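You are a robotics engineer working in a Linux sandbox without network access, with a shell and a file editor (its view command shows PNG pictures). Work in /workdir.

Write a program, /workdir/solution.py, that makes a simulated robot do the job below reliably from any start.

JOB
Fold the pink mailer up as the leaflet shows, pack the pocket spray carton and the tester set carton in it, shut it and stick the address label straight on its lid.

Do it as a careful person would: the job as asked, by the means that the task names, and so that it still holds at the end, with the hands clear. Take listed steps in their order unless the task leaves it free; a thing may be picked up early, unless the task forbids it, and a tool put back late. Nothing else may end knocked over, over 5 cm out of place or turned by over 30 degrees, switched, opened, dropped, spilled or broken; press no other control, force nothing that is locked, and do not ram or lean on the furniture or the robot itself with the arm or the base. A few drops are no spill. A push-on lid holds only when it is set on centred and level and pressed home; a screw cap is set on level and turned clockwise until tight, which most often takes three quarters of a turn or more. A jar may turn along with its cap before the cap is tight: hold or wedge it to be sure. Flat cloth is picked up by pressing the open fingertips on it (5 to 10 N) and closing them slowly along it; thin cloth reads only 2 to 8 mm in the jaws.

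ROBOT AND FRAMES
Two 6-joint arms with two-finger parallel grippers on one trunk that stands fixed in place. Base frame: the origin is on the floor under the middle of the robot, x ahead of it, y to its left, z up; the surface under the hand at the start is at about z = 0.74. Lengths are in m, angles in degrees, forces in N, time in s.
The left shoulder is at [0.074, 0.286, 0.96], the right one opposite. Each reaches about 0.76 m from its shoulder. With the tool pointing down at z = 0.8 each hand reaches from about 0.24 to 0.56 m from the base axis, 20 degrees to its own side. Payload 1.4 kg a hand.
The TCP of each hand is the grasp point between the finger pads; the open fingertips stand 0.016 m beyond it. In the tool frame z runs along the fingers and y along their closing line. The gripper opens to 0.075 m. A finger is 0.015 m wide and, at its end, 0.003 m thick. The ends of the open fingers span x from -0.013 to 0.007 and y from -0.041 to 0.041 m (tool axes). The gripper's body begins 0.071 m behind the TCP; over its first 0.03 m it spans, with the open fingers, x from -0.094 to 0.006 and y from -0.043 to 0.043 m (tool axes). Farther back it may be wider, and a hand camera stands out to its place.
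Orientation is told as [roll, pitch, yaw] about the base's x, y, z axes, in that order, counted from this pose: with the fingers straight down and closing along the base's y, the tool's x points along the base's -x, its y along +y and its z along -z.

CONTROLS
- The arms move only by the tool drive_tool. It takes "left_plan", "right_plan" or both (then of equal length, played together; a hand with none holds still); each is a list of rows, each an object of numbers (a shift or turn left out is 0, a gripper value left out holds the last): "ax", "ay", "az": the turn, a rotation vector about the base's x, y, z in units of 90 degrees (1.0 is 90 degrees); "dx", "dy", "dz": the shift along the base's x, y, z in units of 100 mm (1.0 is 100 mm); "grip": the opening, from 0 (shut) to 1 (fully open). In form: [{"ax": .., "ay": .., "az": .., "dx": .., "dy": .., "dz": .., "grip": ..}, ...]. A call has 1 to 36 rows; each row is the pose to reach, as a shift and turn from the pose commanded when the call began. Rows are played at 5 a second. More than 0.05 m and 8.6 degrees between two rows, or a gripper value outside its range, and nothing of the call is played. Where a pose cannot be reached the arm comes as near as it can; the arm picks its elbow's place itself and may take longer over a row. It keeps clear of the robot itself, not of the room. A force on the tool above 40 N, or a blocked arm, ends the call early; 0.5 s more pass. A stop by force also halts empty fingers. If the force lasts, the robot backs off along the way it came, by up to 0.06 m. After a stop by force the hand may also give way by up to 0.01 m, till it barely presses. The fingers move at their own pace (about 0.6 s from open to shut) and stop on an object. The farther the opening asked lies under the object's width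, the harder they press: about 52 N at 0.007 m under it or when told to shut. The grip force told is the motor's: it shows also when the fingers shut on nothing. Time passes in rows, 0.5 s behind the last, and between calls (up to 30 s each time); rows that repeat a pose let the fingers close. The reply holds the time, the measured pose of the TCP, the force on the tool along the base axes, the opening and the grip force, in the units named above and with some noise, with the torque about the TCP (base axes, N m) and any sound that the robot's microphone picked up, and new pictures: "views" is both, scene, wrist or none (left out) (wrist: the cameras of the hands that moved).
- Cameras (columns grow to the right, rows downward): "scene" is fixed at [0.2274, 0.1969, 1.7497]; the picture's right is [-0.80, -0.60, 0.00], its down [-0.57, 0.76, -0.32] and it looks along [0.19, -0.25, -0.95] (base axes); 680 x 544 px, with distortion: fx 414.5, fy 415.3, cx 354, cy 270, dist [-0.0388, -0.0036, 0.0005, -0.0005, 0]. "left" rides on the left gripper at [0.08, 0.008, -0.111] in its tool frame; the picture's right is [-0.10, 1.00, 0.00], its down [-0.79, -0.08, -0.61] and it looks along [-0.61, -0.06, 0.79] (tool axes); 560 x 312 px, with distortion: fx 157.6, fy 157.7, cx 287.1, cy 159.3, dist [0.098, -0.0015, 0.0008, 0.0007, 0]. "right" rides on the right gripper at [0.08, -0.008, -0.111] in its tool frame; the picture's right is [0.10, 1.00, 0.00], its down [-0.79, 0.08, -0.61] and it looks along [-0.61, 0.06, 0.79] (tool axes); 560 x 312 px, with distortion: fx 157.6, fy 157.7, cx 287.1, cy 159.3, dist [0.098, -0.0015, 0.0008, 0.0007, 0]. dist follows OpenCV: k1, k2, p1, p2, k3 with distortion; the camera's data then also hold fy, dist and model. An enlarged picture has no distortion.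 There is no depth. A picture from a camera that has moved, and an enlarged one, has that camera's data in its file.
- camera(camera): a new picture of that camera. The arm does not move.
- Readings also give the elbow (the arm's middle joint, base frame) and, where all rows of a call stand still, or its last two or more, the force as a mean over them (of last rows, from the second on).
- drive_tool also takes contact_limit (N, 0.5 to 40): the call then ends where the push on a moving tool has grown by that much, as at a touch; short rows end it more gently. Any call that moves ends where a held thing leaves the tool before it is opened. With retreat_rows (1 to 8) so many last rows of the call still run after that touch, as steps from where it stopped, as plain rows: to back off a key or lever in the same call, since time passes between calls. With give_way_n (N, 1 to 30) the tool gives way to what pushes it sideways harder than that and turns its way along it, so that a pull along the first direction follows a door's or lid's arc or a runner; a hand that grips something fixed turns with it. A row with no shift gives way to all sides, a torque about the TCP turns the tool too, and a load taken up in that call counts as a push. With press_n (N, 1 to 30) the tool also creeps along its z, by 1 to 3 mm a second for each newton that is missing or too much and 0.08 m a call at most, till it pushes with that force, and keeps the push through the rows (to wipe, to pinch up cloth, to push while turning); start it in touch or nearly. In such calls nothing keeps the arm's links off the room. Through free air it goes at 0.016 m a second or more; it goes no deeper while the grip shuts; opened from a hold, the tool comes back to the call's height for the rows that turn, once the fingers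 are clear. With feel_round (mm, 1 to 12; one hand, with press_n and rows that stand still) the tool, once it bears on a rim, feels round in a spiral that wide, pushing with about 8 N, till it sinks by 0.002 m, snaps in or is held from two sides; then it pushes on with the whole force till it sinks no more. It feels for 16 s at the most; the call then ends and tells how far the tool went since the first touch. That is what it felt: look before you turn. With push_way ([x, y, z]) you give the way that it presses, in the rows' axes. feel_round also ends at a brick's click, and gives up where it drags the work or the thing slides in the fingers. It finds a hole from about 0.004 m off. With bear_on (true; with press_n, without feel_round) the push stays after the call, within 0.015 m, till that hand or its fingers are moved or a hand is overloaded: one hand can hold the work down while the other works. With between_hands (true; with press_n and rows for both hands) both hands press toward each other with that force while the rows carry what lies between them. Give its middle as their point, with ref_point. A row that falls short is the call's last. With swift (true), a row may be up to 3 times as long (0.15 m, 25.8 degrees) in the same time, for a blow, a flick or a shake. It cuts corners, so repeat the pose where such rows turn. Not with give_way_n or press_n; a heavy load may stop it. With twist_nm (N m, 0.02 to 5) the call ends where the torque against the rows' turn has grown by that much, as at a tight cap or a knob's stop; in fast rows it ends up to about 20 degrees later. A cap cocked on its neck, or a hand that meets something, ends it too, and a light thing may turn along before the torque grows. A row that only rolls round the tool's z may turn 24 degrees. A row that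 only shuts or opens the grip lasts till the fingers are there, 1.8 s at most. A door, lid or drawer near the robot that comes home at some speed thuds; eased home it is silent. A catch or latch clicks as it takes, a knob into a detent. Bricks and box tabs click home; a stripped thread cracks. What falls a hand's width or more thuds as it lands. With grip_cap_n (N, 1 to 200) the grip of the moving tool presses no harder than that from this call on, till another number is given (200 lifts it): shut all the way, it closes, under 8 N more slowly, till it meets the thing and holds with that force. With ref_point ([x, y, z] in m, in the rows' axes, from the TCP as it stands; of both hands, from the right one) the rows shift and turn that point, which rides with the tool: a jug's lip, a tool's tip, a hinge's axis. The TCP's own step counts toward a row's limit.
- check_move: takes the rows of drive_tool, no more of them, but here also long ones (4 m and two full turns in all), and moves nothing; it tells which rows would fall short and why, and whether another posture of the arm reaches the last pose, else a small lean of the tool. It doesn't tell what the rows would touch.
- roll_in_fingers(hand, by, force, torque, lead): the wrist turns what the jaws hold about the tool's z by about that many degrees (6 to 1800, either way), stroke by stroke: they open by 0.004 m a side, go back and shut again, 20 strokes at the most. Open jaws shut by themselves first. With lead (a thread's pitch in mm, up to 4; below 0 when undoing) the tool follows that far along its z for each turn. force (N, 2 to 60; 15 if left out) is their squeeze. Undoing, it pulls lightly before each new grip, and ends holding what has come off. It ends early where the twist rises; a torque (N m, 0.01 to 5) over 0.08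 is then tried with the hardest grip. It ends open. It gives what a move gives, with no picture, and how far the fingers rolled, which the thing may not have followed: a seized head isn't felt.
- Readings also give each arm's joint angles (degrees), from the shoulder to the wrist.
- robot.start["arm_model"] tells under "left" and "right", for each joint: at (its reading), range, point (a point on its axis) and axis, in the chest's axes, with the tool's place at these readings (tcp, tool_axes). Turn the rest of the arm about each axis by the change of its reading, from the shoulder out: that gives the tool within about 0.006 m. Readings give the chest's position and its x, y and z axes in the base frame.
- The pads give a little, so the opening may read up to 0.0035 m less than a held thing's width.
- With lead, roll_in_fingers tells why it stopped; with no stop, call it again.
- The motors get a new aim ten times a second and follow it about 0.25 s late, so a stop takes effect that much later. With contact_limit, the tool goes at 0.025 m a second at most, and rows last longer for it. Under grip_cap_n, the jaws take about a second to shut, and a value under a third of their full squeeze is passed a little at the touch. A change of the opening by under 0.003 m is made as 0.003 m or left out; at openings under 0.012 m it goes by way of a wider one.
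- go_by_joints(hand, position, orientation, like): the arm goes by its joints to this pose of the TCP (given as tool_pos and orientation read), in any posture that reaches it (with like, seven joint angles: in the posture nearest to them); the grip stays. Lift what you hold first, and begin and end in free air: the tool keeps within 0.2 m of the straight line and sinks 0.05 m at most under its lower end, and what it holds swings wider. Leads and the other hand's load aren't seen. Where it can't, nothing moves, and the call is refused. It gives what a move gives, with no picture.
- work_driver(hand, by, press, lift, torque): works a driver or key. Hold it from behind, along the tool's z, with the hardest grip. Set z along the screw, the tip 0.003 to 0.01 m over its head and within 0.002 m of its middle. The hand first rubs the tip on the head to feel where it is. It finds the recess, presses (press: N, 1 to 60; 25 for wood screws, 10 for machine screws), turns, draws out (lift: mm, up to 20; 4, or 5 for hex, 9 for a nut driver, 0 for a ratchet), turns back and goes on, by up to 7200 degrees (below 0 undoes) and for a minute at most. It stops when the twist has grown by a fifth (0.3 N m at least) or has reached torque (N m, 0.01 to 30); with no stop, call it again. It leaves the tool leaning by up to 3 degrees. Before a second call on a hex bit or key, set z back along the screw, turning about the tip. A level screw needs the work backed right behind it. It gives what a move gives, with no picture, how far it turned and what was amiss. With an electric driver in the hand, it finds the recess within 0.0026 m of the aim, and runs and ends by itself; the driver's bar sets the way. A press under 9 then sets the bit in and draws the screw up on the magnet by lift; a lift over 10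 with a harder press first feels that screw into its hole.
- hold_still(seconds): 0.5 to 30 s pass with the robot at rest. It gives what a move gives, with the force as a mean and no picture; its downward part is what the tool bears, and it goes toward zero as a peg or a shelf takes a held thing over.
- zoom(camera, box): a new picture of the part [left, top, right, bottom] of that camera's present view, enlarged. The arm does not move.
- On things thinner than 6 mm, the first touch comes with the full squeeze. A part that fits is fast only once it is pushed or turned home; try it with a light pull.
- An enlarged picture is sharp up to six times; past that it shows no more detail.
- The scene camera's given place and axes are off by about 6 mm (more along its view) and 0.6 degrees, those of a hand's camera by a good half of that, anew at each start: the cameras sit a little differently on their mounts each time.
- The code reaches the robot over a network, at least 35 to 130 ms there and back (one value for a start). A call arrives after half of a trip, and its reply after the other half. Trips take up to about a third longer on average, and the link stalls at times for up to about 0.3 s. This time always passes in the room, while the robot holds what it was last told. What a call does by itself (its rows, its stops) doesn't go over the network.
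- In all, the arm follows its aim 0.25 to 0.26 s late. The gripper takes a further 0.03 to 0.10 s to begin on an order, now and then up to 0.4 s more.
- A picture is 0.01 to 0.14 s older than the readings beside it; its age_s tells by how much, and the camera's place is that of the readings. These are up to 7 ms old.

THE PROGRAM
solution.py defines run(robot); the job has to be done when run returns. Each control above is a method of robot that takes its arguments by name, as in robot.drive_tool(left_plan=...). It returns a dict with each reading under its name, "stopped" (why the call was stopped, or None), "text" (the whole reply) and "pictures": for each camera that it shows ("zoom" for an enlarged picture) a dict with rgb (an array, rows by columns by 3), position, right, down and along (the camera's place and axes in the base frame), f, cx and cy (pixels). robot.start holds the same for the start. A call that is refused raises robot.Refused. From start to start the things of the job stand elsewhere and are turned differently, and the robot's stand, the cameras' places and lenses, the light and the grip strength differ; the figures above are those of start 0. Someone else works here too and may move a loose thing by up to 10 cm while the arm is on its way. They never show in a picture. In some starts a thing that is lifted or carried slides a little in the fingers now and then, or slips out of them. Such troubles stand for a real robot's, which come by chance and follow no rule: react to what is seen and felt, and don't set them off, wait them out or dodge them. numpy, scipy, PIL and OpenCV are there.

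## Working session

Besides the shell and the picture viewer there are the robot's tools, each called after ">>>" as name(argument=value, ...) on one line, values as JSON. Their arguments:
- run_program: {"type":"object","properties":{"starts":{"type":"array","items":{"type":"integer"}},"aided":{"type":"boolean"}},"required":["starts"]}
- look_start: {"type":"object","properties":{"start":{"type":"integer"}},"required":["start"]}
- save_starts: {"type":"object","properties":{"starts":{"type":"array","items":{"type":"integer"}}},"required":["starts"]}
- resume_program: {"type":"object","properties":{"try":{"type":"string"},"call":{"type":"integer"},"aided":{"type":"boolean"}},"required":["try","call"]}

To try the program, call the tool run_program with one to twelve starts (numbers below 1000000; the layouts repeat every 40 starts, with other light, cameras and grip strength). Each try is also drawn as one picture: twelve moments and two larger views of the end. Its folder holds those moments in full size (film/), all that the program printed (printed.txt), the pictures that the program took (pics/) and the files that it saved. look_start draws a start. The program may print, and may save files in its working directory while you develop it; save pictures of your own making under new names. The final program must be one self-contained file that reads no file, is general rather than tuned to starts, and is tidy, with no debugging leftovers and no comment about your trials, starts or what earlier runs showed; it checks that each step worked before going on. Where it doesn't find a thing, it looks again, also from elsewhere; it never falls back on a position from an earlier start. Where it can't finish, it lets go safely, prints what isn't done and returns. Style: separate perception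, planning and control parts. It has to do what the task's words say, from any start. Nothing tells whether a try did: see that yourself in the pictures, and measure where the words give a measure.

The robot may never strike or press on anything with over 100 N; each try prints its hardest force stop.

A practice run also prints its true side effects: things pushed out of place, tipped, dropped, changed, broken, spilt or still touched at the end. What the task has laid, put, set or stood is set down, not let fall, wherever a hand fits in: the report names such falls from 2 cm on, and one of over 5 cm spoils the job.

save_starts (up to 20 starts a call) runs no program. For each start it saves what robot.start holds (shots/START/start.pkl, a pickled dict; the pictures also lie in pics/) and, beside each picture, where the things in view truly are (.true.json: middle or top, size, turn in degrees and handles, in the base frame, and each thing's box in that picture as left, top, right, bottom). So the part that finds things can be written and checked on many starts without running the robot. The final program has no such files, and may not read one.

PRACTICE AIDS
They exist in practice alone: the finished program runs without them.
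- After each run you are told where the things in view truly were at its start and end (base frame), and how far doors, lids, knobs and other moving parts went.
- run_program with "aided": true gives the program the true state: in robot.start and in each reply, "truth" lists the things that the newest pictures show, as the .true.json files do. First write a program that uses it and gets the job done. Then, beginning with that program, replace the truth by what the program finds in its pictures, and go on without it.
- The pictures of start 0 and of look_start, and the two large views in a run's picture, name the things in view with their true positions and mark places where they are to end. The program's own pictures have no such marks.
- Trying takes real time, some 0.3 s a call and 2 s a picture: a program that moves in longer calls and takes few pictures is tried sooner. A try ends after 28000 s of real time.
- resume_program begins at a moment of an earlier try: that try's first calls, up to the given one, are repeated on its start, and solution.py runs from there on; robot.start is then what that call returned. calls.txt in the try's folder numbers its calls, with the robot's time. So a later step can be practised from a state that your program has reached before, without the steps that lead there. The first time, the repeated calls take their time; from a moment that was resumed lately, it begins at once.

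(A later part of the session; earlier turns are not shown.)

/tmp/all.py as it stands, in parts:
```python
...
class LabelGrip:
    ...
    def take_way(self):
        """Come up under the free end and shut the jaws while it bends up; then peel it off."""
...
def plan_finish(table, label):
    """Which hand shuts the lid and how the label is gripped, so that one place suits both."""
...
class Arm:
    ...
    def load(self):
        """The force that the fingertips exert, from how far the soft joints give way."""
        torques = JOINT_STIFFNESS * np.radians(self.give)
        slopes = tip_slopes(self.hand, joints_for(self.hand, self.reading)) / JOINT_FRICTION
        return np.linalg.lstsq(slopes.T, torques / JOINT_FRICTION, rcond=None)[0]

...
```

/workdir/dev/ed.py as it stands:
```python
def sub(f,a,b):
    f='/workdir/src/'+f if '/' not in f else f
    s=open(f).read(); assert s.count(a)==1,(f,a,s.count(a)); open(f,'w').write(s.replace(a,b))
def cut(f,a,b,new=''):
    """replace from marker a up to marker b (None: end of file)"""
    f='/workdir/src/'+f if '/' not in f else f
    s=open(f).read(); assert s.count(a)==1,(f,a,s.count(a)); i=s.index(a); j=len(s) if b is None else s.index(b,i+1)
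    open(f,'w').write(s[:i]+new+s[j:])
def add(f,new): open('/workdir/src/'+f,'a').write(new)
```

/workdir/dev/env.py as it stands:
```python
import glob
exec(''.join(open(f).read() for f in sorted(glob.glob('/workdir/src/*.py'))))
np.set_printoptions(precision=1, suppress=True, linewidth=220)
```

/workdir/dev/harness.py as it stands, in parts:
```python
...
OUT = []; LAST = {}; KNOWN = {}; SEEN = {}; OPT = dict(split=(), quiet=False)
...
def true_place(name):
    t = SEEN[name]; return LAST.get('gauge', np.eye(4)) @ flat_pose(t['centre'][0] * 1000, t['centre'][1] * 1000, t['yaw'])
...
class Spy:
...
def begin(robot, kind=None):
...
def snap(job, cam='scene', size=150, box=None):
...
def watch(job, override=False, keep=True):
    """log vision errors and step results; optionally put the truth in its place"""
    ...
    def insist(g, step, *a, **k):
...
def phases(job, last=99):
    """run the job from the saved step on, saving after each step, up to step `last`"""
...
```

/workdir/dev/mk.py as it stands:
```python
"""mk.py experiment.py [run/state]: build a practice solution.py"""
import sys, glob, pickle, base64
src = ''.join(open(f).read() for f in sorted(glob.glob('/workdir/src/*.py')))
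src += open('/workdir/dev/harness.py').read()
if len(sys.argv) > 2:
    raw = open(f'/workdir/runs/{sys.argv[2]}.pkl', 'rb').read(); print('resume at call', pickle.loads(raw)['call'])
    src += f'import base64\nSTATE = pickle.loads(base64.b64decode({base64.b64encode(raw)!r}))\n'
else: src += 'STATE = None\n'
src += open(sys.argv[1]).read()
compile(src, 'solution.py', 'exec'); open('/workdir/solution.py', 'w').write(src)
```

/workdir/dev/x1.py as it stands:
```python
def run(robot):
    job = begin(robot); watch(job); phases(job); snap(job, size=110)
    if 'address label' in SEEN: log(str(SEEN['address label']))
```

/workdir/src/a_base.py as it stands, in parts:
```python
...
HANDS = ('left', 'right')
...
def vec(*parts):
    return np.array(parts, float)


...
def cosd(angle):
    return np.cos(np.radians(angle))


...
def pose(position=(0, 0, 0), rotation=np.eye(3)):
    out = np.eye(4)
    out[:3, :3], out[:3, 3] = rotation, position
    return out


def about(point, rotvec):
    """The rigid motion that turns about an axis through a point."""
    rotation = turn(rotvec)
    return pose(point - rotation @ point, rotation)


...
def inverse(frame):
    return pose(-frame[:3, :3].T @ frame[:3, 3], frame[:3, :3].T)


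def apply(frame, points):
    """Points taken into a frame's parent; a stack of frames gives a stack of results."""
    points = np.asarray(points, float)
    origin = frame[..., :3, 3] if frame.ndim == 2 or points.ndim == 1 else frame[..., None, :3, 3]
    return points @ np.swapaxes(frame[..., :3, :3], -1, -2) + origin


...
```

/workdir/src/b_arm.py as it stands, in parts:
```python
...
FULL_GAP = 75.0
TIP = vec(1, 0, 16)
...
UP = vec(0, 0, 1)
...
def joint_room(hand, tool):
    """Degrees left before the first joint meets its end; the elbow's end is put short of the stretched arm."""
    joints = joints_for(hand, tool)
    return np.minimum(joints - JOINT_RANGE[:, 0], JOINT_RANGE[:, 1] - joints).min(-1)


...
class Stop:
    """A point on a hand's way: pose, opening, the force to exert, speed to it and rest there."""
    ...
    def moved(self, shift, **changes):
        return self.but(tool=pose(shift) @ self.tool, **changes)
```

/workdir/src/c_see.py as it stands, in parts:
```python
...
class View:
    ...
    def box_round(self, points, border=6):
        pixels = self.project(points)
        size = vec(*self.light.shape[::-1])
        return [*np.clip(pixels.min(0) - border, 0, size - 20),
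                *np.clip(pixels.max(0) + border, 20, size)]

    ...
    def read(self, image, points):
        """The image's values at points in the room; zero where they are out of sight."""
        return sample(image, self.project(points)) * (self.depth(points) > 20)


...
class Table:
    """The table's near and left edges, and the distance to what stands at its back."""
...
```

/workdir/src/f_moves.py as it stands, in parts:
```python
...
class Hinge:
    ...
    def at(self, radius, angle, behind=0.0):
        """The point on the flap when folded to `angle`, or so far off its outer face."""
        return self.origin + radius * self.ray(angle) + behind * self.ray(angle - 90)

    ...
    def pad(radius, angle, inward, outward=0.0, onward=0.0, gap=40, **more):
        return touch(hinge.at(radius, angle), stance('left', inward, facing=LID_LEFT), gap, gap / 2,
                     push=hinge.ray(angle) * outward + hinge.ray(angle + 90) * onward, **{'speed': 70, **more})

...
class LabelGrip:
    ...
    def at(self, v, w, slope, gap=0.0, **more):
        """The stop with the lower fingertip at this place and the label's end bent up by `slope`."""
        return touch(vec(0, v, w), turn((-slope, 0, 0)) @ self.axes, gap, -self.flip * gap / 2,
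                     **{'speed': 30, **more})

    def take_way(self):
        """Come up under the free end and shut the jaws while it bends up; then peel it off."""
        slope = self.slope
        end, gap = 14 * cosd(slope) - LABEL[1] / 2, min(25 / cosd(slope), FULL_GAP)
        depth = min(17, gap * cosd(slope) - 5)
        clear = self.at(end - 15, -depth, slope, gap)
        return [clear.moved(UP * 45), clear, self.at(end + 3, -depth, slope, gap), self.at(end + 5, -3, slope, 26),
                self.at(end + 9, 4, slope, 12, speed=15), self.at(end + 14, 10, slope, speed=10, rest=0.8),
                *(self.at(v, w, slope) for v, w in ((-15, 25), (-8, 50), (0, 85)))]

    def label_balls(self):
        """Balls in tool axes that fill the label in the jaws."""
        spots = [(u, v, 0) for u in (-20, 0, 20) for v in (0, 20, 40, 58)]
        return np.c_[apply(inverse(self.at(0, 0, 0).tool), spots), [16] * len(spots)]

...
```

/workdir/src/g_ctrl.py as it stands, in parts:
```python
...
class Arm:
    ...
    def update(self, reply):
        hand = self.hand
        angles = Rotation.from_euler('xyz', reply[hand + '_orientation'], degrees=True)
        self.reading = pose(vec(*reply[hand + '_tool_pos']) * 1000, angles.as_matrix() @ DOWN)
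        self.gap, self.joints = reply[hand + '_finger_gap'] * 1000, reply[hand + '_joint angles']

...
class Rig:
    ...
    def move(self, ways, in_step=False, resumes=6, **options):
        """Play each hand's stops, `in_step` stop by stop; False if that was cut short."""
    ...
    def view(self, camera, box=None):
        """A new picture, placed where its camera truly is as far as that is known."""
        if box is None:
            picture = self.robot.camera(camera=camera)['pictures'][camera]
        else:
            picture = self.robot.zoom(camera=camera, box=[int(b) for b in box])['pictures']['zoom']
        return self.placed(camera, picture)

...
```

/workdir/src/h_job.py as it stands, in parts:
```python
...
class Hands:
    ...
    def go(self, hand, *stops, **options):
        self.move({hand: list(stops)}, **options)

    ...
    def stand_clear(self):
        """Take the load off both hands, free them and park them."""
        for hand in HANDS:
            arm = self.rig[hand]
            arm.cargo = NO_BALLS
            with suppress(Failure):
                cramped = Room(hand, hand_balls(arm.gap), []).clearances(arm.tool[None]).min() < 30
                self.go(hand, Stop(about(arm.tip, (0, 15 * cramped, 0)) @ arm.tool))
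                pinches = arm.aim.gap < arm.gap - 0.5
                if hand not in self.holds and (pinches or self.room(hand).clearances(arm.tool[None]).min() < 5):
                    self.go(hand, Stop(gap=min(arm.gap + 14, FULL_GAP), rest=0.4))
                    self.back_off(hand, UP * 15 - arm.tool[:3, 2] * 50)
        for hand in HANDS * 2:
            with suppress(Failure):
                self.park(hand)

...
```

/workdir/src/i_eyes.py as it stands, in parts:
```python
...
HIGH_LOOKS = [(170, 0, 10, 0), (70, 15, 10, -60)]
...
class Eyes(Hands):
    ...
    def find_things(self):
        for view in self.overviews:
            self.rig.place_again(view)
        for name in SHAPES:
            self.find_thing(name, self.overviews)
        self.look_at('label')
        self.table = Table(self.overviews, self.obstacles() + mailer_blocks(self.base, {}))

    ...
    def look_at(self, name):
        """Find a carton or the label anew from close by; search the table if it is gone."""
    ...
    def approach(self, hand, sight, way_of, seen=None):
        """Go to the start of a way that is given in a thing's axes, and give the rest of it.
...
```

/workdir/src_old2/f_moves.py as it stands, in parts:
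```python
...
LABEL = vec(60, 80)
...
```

View /tmp/m.png

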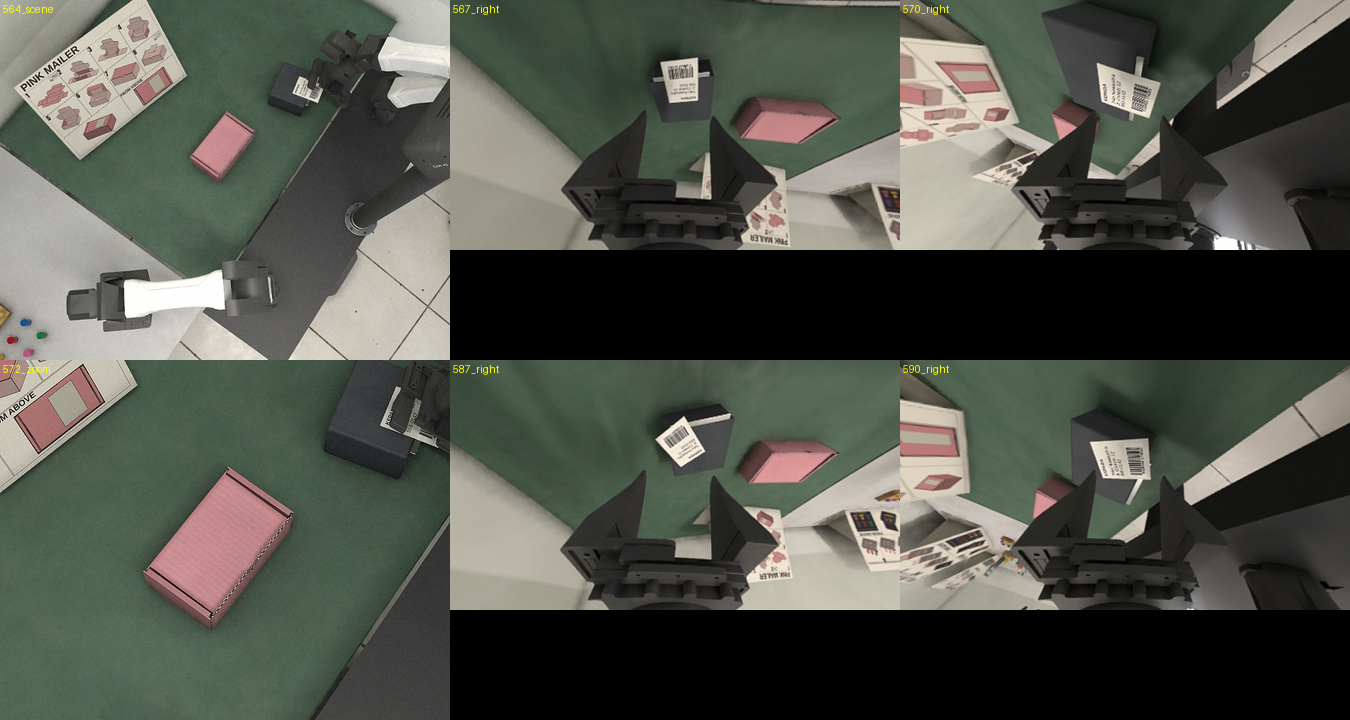

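```bash
cd /workdir && cat > dev/x3.py <<'E'
def run(robot):
    job = begin(robot); watch(job)
    way = job.approach('right', lambda: job.look_at('label'), job.label_grip.take_way)
    job.rig.robot.camera(camera='scene'); lab = true_place('address label'); lab[2, 3] = 815; inv = inverse(lab); a = job.rig['right']
    plan = job.label_grip.take_way()[1:]
    print('used', (inv @ way[0].tool @ inverse(plan[0].tool))[:3, 3], 'joint room', [int(joint_room('right', s.tool)) for s in way])
    for k, s in enumerate(way[:6]):
        ok = job.rig.move({'right': [s]})
        tips = apply(inv @ a.tool, [TIP + (0, d * a.gap / 2, 0) for d in (1, -1)])
        print(k, ok, 'tips', tips[0], tips[1], 'lag', inv[:3, :3] @ a.lag, 'F', inv[:3, :3] @ a.load, 'give', a.give, 'gap %.0f' % a.gap)
        snap(job, 'right', box=(180, 60, 400, 200))
        v = job.rig.view('scene', job.scene.box_round(apply(lab, [(a_ * 70, b * 70, c) for a_ in (-1, 1) for b in (-1, 1) for c in (0, 50)]))); cv2.imwrite(f'z{k}.png', v.rgb[..., ::-1])
        if not ok: break
    print(OUT)
E
python dev/mk.py dev/x3.py 186_start89/s22
```

```text
resume at call 522
```

>>> resume_program(try="186_start89", call=522, aided=true)

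```text
start 89: the program ran to its end; ended at 1124 s after 27 calls; force stops 0; side effects: order label is still touched; picture: runs/187_start89/film.png
truly, at the start (base frame, m): pink mailer middle [0.474, -0.018, 0.741], turned 76.0 degrees; pocket spray carton middle [0.376, 0.257, 0.749], turned 57.0 degrees; pink mailer inside top [0.47, -0.017, 0.742], turned 76.0 degrees; tester set carton middle [0.226, 0.242, 0.748], turned 61.0 degrees; address label middle [0.275, -0.26, 0.815], turned -78.0 degrees; label feeder middle [0.317, -0.251, 0.777], turned -78.0 degrees; pink mailer left lid wing middle [0.294, -0.074, 0.741], turned to 0.0 degrees (shut 90.0, open 0.0); pink mailer left back ear middle [0.371, -0.102, 0.741], turned to 0.0 degrees (shut 90.0, open 0.0); pink mailer right lid wing middle [0.343, 0.117, 0.741], turned to 0.0 degrees (shut 90.0, open 0.0); pink mailer left wall top middle [0.437, -0.162, 0.741], turned to -0.0 degrees (shut 90.0, open 0.0); pink mailer left inner wall middle [0.429, -0.193, 0.741], turned to -0.0 degrees (shut 90.0, open 0.0); pink mailer left outer wall middle [0.445, -0.131, 0.741], turned to -0.0 degrees (shut 90.0, open 0.0); pink mailer lid middle [0.319, 0.021, 0.741], turned to -0.0 degrees (shut 90.0, open 0.0); pink mailer tuck flap middle [0.246, 0.04, 0.741], turned to -0.0 degrees (shut 90.0, open 0.0); pink mailer back wall middle [0.395, 0.002, 0.741], turned to -0.0 degrees (shut 90.0, open 0.0); pink mailer right back ear middle [0.424, 0.104, 0.741], turned to 0.0 degrees (shut 90.0, open 0.0)
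truly, at the end (base frame, m): pink mailer middle [0.391, 0.02, 0.741], turned -92.0 degrees; pocket spray carton middle [0.408, 0.024, 0.751], turned -94.0 degrees; pink mailer inside top [0.395, 0.02, 0.742], turned -92.0 degrees; tester set carton middle [0.399, 0.024, 0.769], turned -92.0 degrees; address label middle [0.285, -0.257, 0.837], turned -78.0 degrees; label feeder middle [0.318, -0.251, 0.777], turned -78.0 degrees; pink mailer right front ear middle [0.358, -0.063, 0.769], turned to 89.4 degrees (shut 90.0, open 0.0); pink mailer right wall top middle [0.388, -0.064, 0.799], turned to 95.4 degrees (shut 90.0, open 0.0); pink mailer right outer wall middle [0.388, -0.067, 0.771], turned to 89.6 degrees (shut 90.0, open 0.0); pink mailer right inner wall middle [0.388, -0.061, 0.771], turned to 83.9 degrees (shut 90.0, open 0.0); pink mailer right lid wing middle [0.389, -0.053, 0.776], turned to 99.8 degrees (shut 90.0, open 0.0); pink mailer right back ear middle [0.416, -0.065, 0.769], turned to 89.5 degrees (shut 90.0, open 0.0); pink mailer front wall middle [0.339, 0.022, 0.77], turned to 89.4 degrees (shut 90.0, open 0.0); pink mailer tuck flap middle [0.342, 0.022, 0.769], turned to 88.1 degrees (shut 90.0, open 0.0); pink mailer lid middle [0.391, 0.02, 0.798], turned to 91.5 degrees (shut 90.0, open 0.0); pink mailer back wall middle [0.442, 0.018, 0.771], turned to 91.0 degrees (shut 90.0, open 0.0)
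truly, parts that move: pink mailer left lid wing turns from 90 (shut) to 0 (open) degrees: 0 at the start, 0 to 166.2 on the way, 98.4 at the end; pink mailer left back ear turns from 90 (shut) to 0 (open) degrees: 0 at the start, -5.9 to 144.1 on the way, 89.5 at the end; pink mailer right lid wing turns from 90 (shut) to 0 (open) degrees: 0 at the start, 0 to 168.6 on the way, 99.8 at the end; pink mailer left wall top turns from 90 (shut) to 0 (open) degrees: -0 at the start, -0 to 98.6 on the way, 83.7 at the end; pink mailer left inner wall turns from 90 (shut) to 0 (open) degrees: -0 at the start, -0 to 109.4 on the way, 95.5 at the end; pink mailer left outer wall turns from 90 (shut) to 0 (open) degrees: -0 at the start, -0 to 89.9 on the way, 89.6 at the end; pink mailer lid turns from 90 (shut) to 0 (open) degrees: -0 at the start, -11.4 to 91.5 on the way, 91.5 at the end; pink mailer tuck flap turns from 90 (shut) to 0 (open) degrees: -0 at the start, -2.3 to 115.1 on the way, 88.1 at the end
used [-1.1  3.3 -3. ] joint room [11, 14, 11, 12, 12, 16, 22, 24]
0 True tips [ -0.5 -46.3 -19.9] [-0.8 23.8  6. ] lag [-0.4 -1.3 -0.5] F [-0.2 -0.5  0.4] give [ 0.2 -0.1  0.1  0.1 -0.1  0.2] gap 75
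1 True tips [ -0.9 -34.6 -23.4] [-1.3 35.8  1.7] lag [-0.   4.8  3.3] F [-0.1 -0.8  3.4] give [ 0.2  0.2 -0.8  0.1 -0.1  0.3] gap 75
2 True tips [ -1.1 -24.5  -5.8] [-1.2  0.2  3.4] lag [ 0.2 -2.6 -0.3] F [ 0.5 -0.6  1.2] give [-0.6 -0.1 -0.1  0.8  0.5 -0.5] gap 26
3 True tips [ -0.6 -23.   -0.2] [ -0.6 -11.4   4. ] lag [-0.5 -0.1  1.1] F [-0.1 -0.8  1.9] give [ 0.1 -0.2 -0.2  0.5  0.1 -0.2] gap 12
4 True tips [ -1.  -16.4   6.9] [ -1.  -16.1   7. ] lag [-0.1 -1.7  0.1] F [ 0.1 -0.8  1.4] give [-0.1 -0.1 -0.1  0.6  0.1 -0.1] gap 0
5 True tips [ -1.8 -11.7  20.9] [ -1.8 -11.5  21. ] lag [ 0.7 -0.1  1. ] F [ 0.4 -0.6  1.5] give [-0.3 -0.1 -0.2  0.4  0.1 -0.2] gap 0
['la<2,-7,0>']
```

```bash
cd /workdir && python - <<'E'
import cv2, numpy as np
a=cv2.imread('runs/186_start89/pics/572_zoom.png'); h,w=a.shape[:2]
a=cv2.resize(a[:h*2//5, w*3//5:],(440,352))
z=[cv2.resize(cv2.imread(f'runs/187_start89/z{k}.png'),(440,352)) for k in (1,2)]
im=np.hstack([a]+z); im=(255*(im/255)**0.6).astype(np.uint8)
s=cv2.imread('runs/187_start89/snaps.png'); s=cv2.resize(s,(880,s.shape[0]*880//s.shape[1])); s=(255*(s/255)**0.6).astype(np.uint8)
cv2.imwrite('/tmp/m.png',np.vstack([im,np.pad(s[:s.shape[0]*2//3],((0,0),(0,440),(0,0)))]))
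import glob,pickle
for f in sorted(glob.glob('runs/1[6-9]*/s22.pkl')):
    S=pickle.load(open(f,'rb')); p=S['job']['places']['label']; print(f[5:-8],S['grip'],p[:2,3].round(),end='; ')
E
```

```text
160_start22 (60, 0, -1) [ 362. -382.]; 160_start23 (60, 0, -1) [ 438. -360.]; 160_start24 (60, -30, 1) [ 401. -337.]; 177_start21 (60, 0, -1) [ 406. -270.]; 177_start46 (60, 15, -1) [ 447. -347.]; 177_start50 (60, 0, -1) [ 419. -334.]; 177_start60 (60, 0, -1) [ 464. -346.]; 177_start61 (60, 0, -1) [ 406. -271.]; 177_start65 (60, 0, -1) [ 364. -314.]; 183_start80 (60, 0, -1) [ 467. -381.]; 183_start81 (60, -15, 1) [ 481. -413.]; 183_start82 (60, 0, -1) [ 386. -297.]; 183_start83 (60, 0, -1) [ 427. -401.]; 183_start85 (60, 0, -1) [ 353. -240.]; 183_start87 (60, 0, -1) [ 435. -364.]; 183_start88 (60, -30, 1) [ 392. -377.]; 186_start80 (60, 0, -1) [ 468. -381.]; 186_start84 (65, -45, 1) [ 231. -319.]; 186_start89 (70, -15, -1) [ 272. -264.]; 186_start91 (60, 0, -1) [ 319. -286.]; 186_start92 (60, 0, -1) [ 529. -338.]; 186_start93 (60, -30, 1) [ 464. -282.]; 
```

View /tmp/m.png

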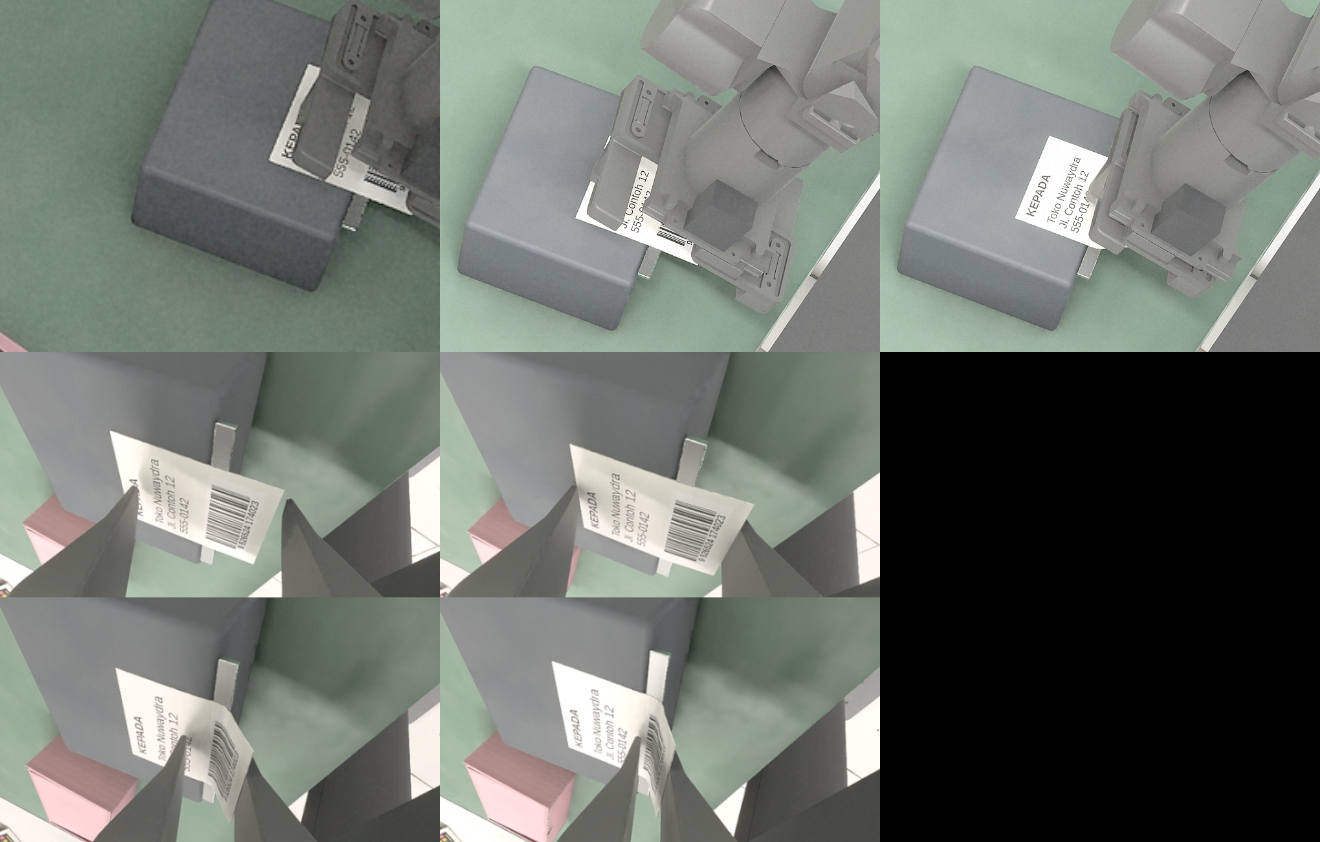

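```bash
cd /workdir && python - <<'E'
exec(open('/workdir/dev/ed.py').read())
cut('f_moves.py','''        slope = self.slope
        end, gap''','    def label_balls','''        slope = self.slope
        end, wide = 14 * cosd(slope) - LABEL[1] / 2, min(32 / cosd(slope), FULL_GAP)
        clear = self.at(end - 15, -wide * cosd(slope) / 2, slope, wide)

        def closing(v, gap, **more):
            return self.at(end + v, 10 - gap * cosd(slope), slope, gap, **more)

        return [clear.moved(UP * 45), clear, clear.moved((0, 18, 0)), closing(5, 26), closing(9, 12, speed=15),
                closing(14, 0, speed=10, rest=0.8), *(self.at(v, w, slope) for v, w in ((-15, 25), (-8, 50), (0, 85)))]

''')
sub('h_job.py','''                self.go(hand, Stop(about(arm.tip, (0, 15 * cramped, 0)) @ arm.tool))
''','''                steeper = about(arm.tip, (0, 15, 0)) @ pose(UP * arm.gap / 6) if cramped else np.eye(4)
                self.go(hand, Stop(steeper @ arm.tool))
''')
E
cat > dev/x4.py <<'E'
def run(robot):
    job = begin(robot); watch(job); phases(job); snap(job, size=110)
E
python dev/mk.py dev/x4.py 186_start89/s22; python - <<'E'
exec(open('/workdir/dev/env.py').read())
import pickle,glob
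for r in ('186_start84','186_start89','186_start91','186_start93'):
    S=pickle.load(open(f'/workdir/runs/{r}/s22.pkl','rb')); t=Table.__new__(Table); t.__dict__.update(S['table'])
    h,g=plan_finish(t,S['job']['places']['label']); print(r,S['grip'],h,g.slope,g.askew,g.flip)
E
```

```text
resume at call 522
186_start84 (65, -45, 1) left 65 -45 1
186_start89 (70, -15, -1) left 70 0 -1
186_start91 (60, 0, -1) left 60 0 -1
186_start93 (60, -30, 1) left 60 -30 1
```

>>> resume_program(try="186_start89", call=522, aided=true)

```text
start 89: the program ran to its end; ended at 1208 s after 50 calls; force stops 0; side effects: none; picture: runs/188_start89/film.png
truly, at the start (base frame, m): pink mailer middle [0.474, -0.018, 0.741], turned 76.0 degrees; pocket spray carton middle [0.376, 0.257, 0.749], turned 57.0 degrees; pink mailer inside top [0.47, -0.017, 0.742], turned 76.0 degrees; tester set carton middle [0.226, 0.242, 0.748], turned 61.0 degrees; address label middle [0.275, -0.26, 0.815], turned -78.0 degrees; label feeder middle [0.317, -0.251, 0.777], turned -78.0 degrees; pink mailer left lid wing middle [0.294, -0.074, 0.741], turned to 0.0 degrees (shut 90.0, open 0.0); pink mailer left back ear middle [0.371, -0.102, 0.741], turned to 0.0 degrees (shut 90.0, open 0.0); pink mailer right lid wing middle [0.343, 0.117, 0.741], turned to 0.0 degrees (shut 90.0, open 0.0); pink mailer left wall top middle [0.437, -0.162, 0.741], turned to -0.0 degrees (shut 90.0, open 0.0); pink mailer left inner wall middle [0.429, -0.193, 0.741], turned to -0.0 degrees (shut 90.0, open 0.0); pink mailer left outer wall middle [0.445, -0.131, 0.741], turned to -0.0 degrees (shut 90.0, open 0.0); pink mailer lid middle [0.319, 0.021, 0.741], turned to -0.0 degrees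 (shut 90.0, open 0.0); pink mailer tuck flap middle [0.246, 0.04, 0.741], turned to -0.0 degrees (shut 90.0, open 0.0); pink mailer back wall middle [0.395, 0.002, 0.741], turned to -0.0 degrees (shut 90.0, open 0.0); pink mailer right back ear middle [0.424, 0.104, 0.741], turned to 0.0 degrees (shut 90.0, open 0.0)
truly, at the end (base frame, m): pink mailer middle [0.395, 0.02, 0.741], turned -93.0 degrees; address label middle [0.399, -0.002, 0.799], turned -93.0 degrees; label feeder middle [0.318, -0.251, 0.777], turned -78.0 degrees; pink mailer left wall top middle [0.4, 0.104, 0.8], turned to 83.7 degrees (shut 90.0, open 0.0); pink mailer left front ear middle [0.37, 0.105, 0.769], turned to 89.4 degrees (shut 90.0, open 0.0); pink mailer left outer wall middle [0.4, 0.107, 0.771], turned to 89.6 degrees (shut 90.0, open 0.0); pink mailer left inner wall middle [0.399, 0.101, 0.772], turned to 95.5 degrees (shut 90.0, open 0.0)
truly, parts that move: pink mailer left lid wing turns from 90 (shut) to 0 (open) degrees: 0 at the start, 0 to 98.4 on the way, 98.4 at the end; pink mailer left back ear turns from 90 (shut) to 0 (open) degrees: 0 at the start, 0 to 0 on the way, 0 at the end; pink mailer right lid wing turns from 90 (shut) to 0 (open) degrees: 0 at the start, 0 to 99.8 on the way, 99.8 at the end; pink mailer left wall top turns from 90 (shut) to 0 (open) degrees: -0 at the start, -0 to 83.7 on the way, 83.7 at the end; pink mailer left inner wall turns from 90 (shut) to 0 (open) degrees: -0 at the start, -0 to 95.5 on the way, 95.5 at the end; pink mailer left outer wall turns from 90 (shut) to 0 (open) degrees: -0 at the start, -0 to 89.6 on the way, 89.6 at the end; pink mailer lid turns from 90 (shut) to 0 (open) degrees: -0 at the start, -0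 to 91.5 on the way, 91.5 at the end; pink mailer tuck flap turns from 90 (shut) to 0 (open) degrees: -0 at the start, -0 to 88.2 on the way, 88.1 at the end
END t=1207 i+84 i-96 t+95 t-84 sp(-5,13,-1)z11 te(-4,4,1)z29 la(22,5,-0)z59
```

```bash
cd /workdir && sed -n 56,72p runs/186_start80/calls.txt | tr '\n' ';'; grep -n -A42 "^def plan_drag" src/f_places.py; cat > dev/x2.py <<'E'
def run(robot):
    job = begin(robot); watch(job)
    move = job.rig.move
    def spy(ways, **k):
        r = move(ways, **k)
        if len(ways) == 2:
            rep = LAST['reply']
            print(len(ways['left']), r, *[f"{h[0]} tip{job.rig[h].tip} lag{job.rig[h].lag} F{job.rig[h].load} read{vec(*rep[h + '_contact_force'])}" for h in HANDS])
        return r
    take = job.rig.take
    def took(reply): LAST['reply'] = reply; return take(reply)
    job.rig.take = took
    job.rig.move = spy
    np.set_printoptions(precision=0)
    job.insist(job.calibrate, HIGH_LOOKS); job.find_things(); job.insist(job.lay_out_blank); print(open('log.txt').read())
E
python dev/mk.py dev/x2.py
```

```text
56 113.7 s camera;57 114.3 s check_move;58 117.8 s drive_tool;59 139.9 s check_move;60 144.2 s drive_tool;61 145.0 s check_move;62 151.6 s drive_tool;63 155.1 s drive_tool;64 157.8 s drive_tool;65 160.8 s drive_tool;66 162.3 s drive_tool;67 163.7 s drive_tool;68 164.0 s check_move;69 168.7 s drive_tool;70 169.5 s go_by_joints;71 169.9 s check_move;72 176.4 s drive_tool;221:def plan_drag(path, table, blocks):
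222-    """Each hand's poses as it presses on the flat blank, for as much of a path as both can follow."""
223-    grid = level_grid((-180, -80), (181, 241), 20, CARD + 1).reshape(-1, 3)
224-    ring = np.c_[arc((0, 0), 24, 0, 315, 8), np.zeros(8)]
225-    spots = grid[np.all([np.any([face.holds(grid + step + 0.01) for face in MAILER.faces.values()], 0)
226-                         for step in ring], 0)]
227-    points, tools, room = apply(path, spots), {}, {}
228-    for hand in HANDS:
229-        tools[hand] = pressing_tools(hand, points)
230-        clearances = Room(hand, hand_balls(0), blocks).clearances(tools[hand].reshape(-1, 4, 4))
231-        clearance = np.minimum(clearances.min(1), clearances[:, -1] - 25)
232-        room[hand] = np.min([joint_room(hand, tools[hand]) - 6, clearance.reshape(points.shape[:2]) / 2 - 6,
233-                             table.inset(points) / 2 - 8], 0)
234-    beside = points[:, :, None, 1] - points[:, None, :, 1]
235-    ease = np.minimum(np.minimum(room['left'][:, :, None], room['right'][:, None, :]), (beside - 90) / 4)
236-    ease = np.minimum.accumulate(ease, 0)
237-    span = np.linalg.norm(spots[:, None] - spots, axis=2)
238-    off_centre = np.linalg.norm((spots[:, None] + spots) / 2 - (0, 41, 0), axis=2)
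239-    steps = (ease > 0).sum(0) * (span > 150)
240-    score = steps + np.minimum(span, 260) / 30 - off_centre / 60 + np.clip(ease[-1], 0, 10) / 10
241-    pair = np.unravel_index(np.where(steps > 2, score, -99).argmax(), score.shape)
242-    require(steps[pair] > 2, 'the blank lies out of reach')
243-    return {hand: tools[hand][:steps[pair], spot] for hand, spot in zip(HANDS, pair)}
244-
245-
246-def plan_look(room, target, inward, forward=10, yaw=0):
247-    """A pose from which the hand's camera has a point in view, as near the given lean as there is room."""
248-    options = [(abs(more) / 15 + abs(ahead) / 10 + abs(distance - 115) / 25,
249-                lean(room.hand, inward + more, forward + ahead, yaw), distance)
250-               for more in (0, -15, 15, -30) for ahead in (0, -10, 12, 24) for distance in (115, 85, 150, 200)]
251-    tools = np.array([tip_at(target - rotation[:, 2] * distance, rotation) for _, rotation, distance in options])
252-    costs = (shortfall(room.clearances(tools).min(1), 22, 4) + shortfall(joint_room(room.hand, tools), 10, 2)
253-             + [option[0] for option in options])
254-    return tools[costs.argmin()]
```

>>> run_program(starts=[80], aided=true)

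```text
start 80: the program ran to its end; ended at 213 s after 110 calls; force stops 0; side effects: none; picture: runs/189_start80/film.png
truly, at the start (base frame, m): pink mailer middle [0.38, -0.168, 0.741], turned 91.0 degrees; pocket spray carton middle [0.27, 0.19, 0.749], turned -132.0 degrees; pink mailer inside top [0.376, -0.168, 0.742], turned 91.0 degrees; tester set carton middle [0.451, 0.222, 0.748], turned 76.0 degrees; address label middle [0.459, -0.388, 0.815], turned -117.0 degrees; pink mailer back wall middle [0.299, -0.169, 0.741], turned to -0.0 degrees (shut 90.0, open 0.0); pink mailer lid middle [0.22, -0.17, 0.741], turned to -0.0 degrees (shut 90.0, open 0.0); pink mailer right back ear middle [0.3, -0.062, 0.741], turned to 0.0 degrees (shut 90.0, open 0.0); pink mailer right lid wing middle [0.218, -0.071, 0.741], turned to 0.0 degrees (shut 90.0, open 0.0); pink mailer left back ear middle [0.302, -0.275, 0.741], turned to 0.0 degrees (shut 90.0, open 0.0); pink mailer left lid wing middle [0.221, -0.268, 0.741], turned to 0.0 degrees (shut 90.0, open 0.0); pink mailer right outer wall middle [0.379, -0.051, 0.741], turned to -0.0 degrees (shut 90.0, open 0.0); pink mailer tuck flap middle [0.145, -0.171, 0.741], turned to -0.0 degrees (shut 90.0, open 0.0); pink mailer right inner wall middle [0.378, 0.012, 0.741], turned to -0.0 degrees (shut 90.0, open 0.0); pink mailer left outer wall middle [0.381, -0.284, 0.741], turned to -0.0 degrees (shut 90.0, open 0.0); pink mailer right wall top middle [0.378, -0.019, 0.741], turned to -0.0 degrees (shut 90.0, open 0.0)
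truly, at the end (base frame, m): pink mailer middle [0.412, -0.034, 0.741], turned 0.0 degrees; pocket spray carton middle [0.277, 0.218, 0.749], turned 179.0 degrees; pink mailer inside top [0.412, -0.03, 0.743], turned 0.0 degrees; tester set carton middle [0.587, 0.197, 0.748], turned -61.0 degrees; address label middle [0.459, -0.388, 0.815], turned -117.0 degrees; pink mailer tuck flap middle [0.413, 0.201, 0.741], turned to 0.5 degrees (shut 90.0, open 0.0); pink mailer left lid wing middle [0.314, 0.126, 0.741], turned to 0.4 degrees (shut 90.0, open 0.0); pink mailer lid middle [0.413, 0.125, 0.741], turned to 0.1 degrees (shut 90.0, open 0.0)
truly, parts that move: pink mailer back wall turns from 90 (shut) to 0 (open) degrees: -0 at the start, -0.1 to -0 on the way, -0.1 at the end; pink mailer lid turns from 90 (shut) to 0 (open) degrees: -0 at the start, -0 to 0.1 on the way, 0.1 at the end; pink mailer right back ear turns from 90 (shut) to 0 (open) degrees: 0 at the start, 0 to 0.4 on the way, 0.4 at the end; pink mailer right lid wing turns from 90 (shut) to 0 (open) degrees: 0 at the start, -0.1 to 0.1 on the way, -0 at the end; pink mailer left back ear turns from 90 (shut) to 0 (open) degrees: 0 at the start, 0 to 0.4 on the way, 0.4 at the end; pink mailer left lid wing turns from 90 (shut) to 0 (open) degrees: 0 at the start, 0 to 0.4 on the way, 0.4 at the end; pink mailer right outer wall turns from 90 (shut) to 0 (open) degrees: -0 at the start, -0 to 0.2 on the way, 0.1 at the end; pink mailer tuck flap turns from 90 (shut) to 0 (open) degrees: -0 at the start, -0 to 0.5 on the way, 0.5 at the end
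3 True l tip[362.  18. 740.] lag[ 1. -1.  3.] F[ -0.   1. -12.] read[ 1.  0. 13.] r tip[ 469. -220.  748.] lag[-1. -0. -5.] F[ -1.  -0. -15.] read[-4. -0. 16.]
4 True l tip[441.  50. 739.] lag[ 0. -5.  1.] F[  6.   1. -13.] read[-9.  2. 16.] r tip[ 505. -218.  747.] lag[-19.   7.   0.] F[  4.  -2. -12.] read[-4.  1. 12.]
4 True l tip[534.  52. 741.] lag[  0. -10.  -1.] F[  7.  -4. -15.] read[-6.  3. 13.] r tip[ 446. -211.  748.] lag[ 8.  6. -1.] F[ -7.   3. -14.] read[ 6. -4. 16.]
4 True l tip[573.  38. 740.] lag[ 28. -34.   0.] F[ 11. -11. -22.] read[-11.  12.  23.] r tip[ 396. -175.  747.] lag[17. -1.  1.] F[ -5.   4. -13.] read[ 0. -5. 11.]
2 True l tip[572.  39. 777.] lag[ 1. -1.  3.] F[-0.  0.  1.] read[-9.  4.  0.] r tip[ 395. -174.  784.] lag[ 2. -1.  2.] F[-0. -1.  1.] read[ 4. -1. -3.]
3 True l tip[337.  98. 739.] lag[ 1. -3.  4.] F[  0.  -0. -11.] read[-2.  1. 12.] r tip[ 386. -190.  746.] lag[-2. -0. -3.] F[ -0.   0. -15.] read[ 2. -0. 15.]
4 True l tip[397.  96. 738.] lag[-10.  -7.   1.] F[  6.   0. -14.] read[-7.  1. 13.] r tip[ 363. -199.  746.] lag[ 8. -0. -0.] F[ -6.   4. -13.] read[ 5. -4. 11.]
4 True l tip[489. 101. 739.] lag[-15.  -6.  -0.] F[  6.  -2. -13.] read[-2. -2.  6.] r tip[ 328. -157.  745.] lag[12. -4.  1.] F[ -3.   4. -12.] read[ 2. -3. 10.]
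3 True l tip[517. 142. 740.] lag[-17. -12.  -1.] F[  1.   4. -13.] read[-1. -4. 13.] r tip[ 335. -107.  745.] lag[ 5. -3.  1.] F[  1.   5. -12.] read[-1. -6. 11.]
1 True l tip[517. 142. 740.] lag[-17. -12.  -1.] F[ -1.   4. -12.] read[ 2. -4. 12.] r tip[ 335. -107.  744.] lag[ 5. -3.  1.] F[ 1.  1. -8.] read[-3. -2.  9.]
1 True l tip[517. 142. 740.] lag[-17. -12.  -2.] F[ -3.   4. -11.] read[ 4. -3. 12.] r tip[ 337. -108.  744.] lag[ 3. -2.  2.] F[ 2. -2. -6.] read[-2.  3.  7.]
1 True l tip[516. 140. 740.] lag[-16. -10.  -1.] F[ -1.  -1. -13.] read[ 0.  2. 13.] r tip[ 338. -107.  745.] lag[ 2. -3.  0.] F[  0.  -1. -12.] read[ 1.  1. 12.]
2 True l tip[513. 139. 776.] lag[3. 1. 4.] F[0. 0. 1.] read[ 1. -0. -3.] r tip[ 336. -108.  783.] lag[1. 0. 3.] F[ 0. -0.  1.] read[ 0.  1. -3.]
calibrate 
put_aside tester la<-1,0,1> sp<2,-2,0> te<-1,3,-0> la<-1,0,1> te<2,8,-1> MOVED te<3,8,-1> te<-8,-6,-0> 
put_aside spray sp<2,-4,1> sp<7,-3,1> 
lay_out_blank(418,-28,0)
```

```bash
cd /workdir && python dev/mk.py dev/x1.py
```

```text
(no output)
```

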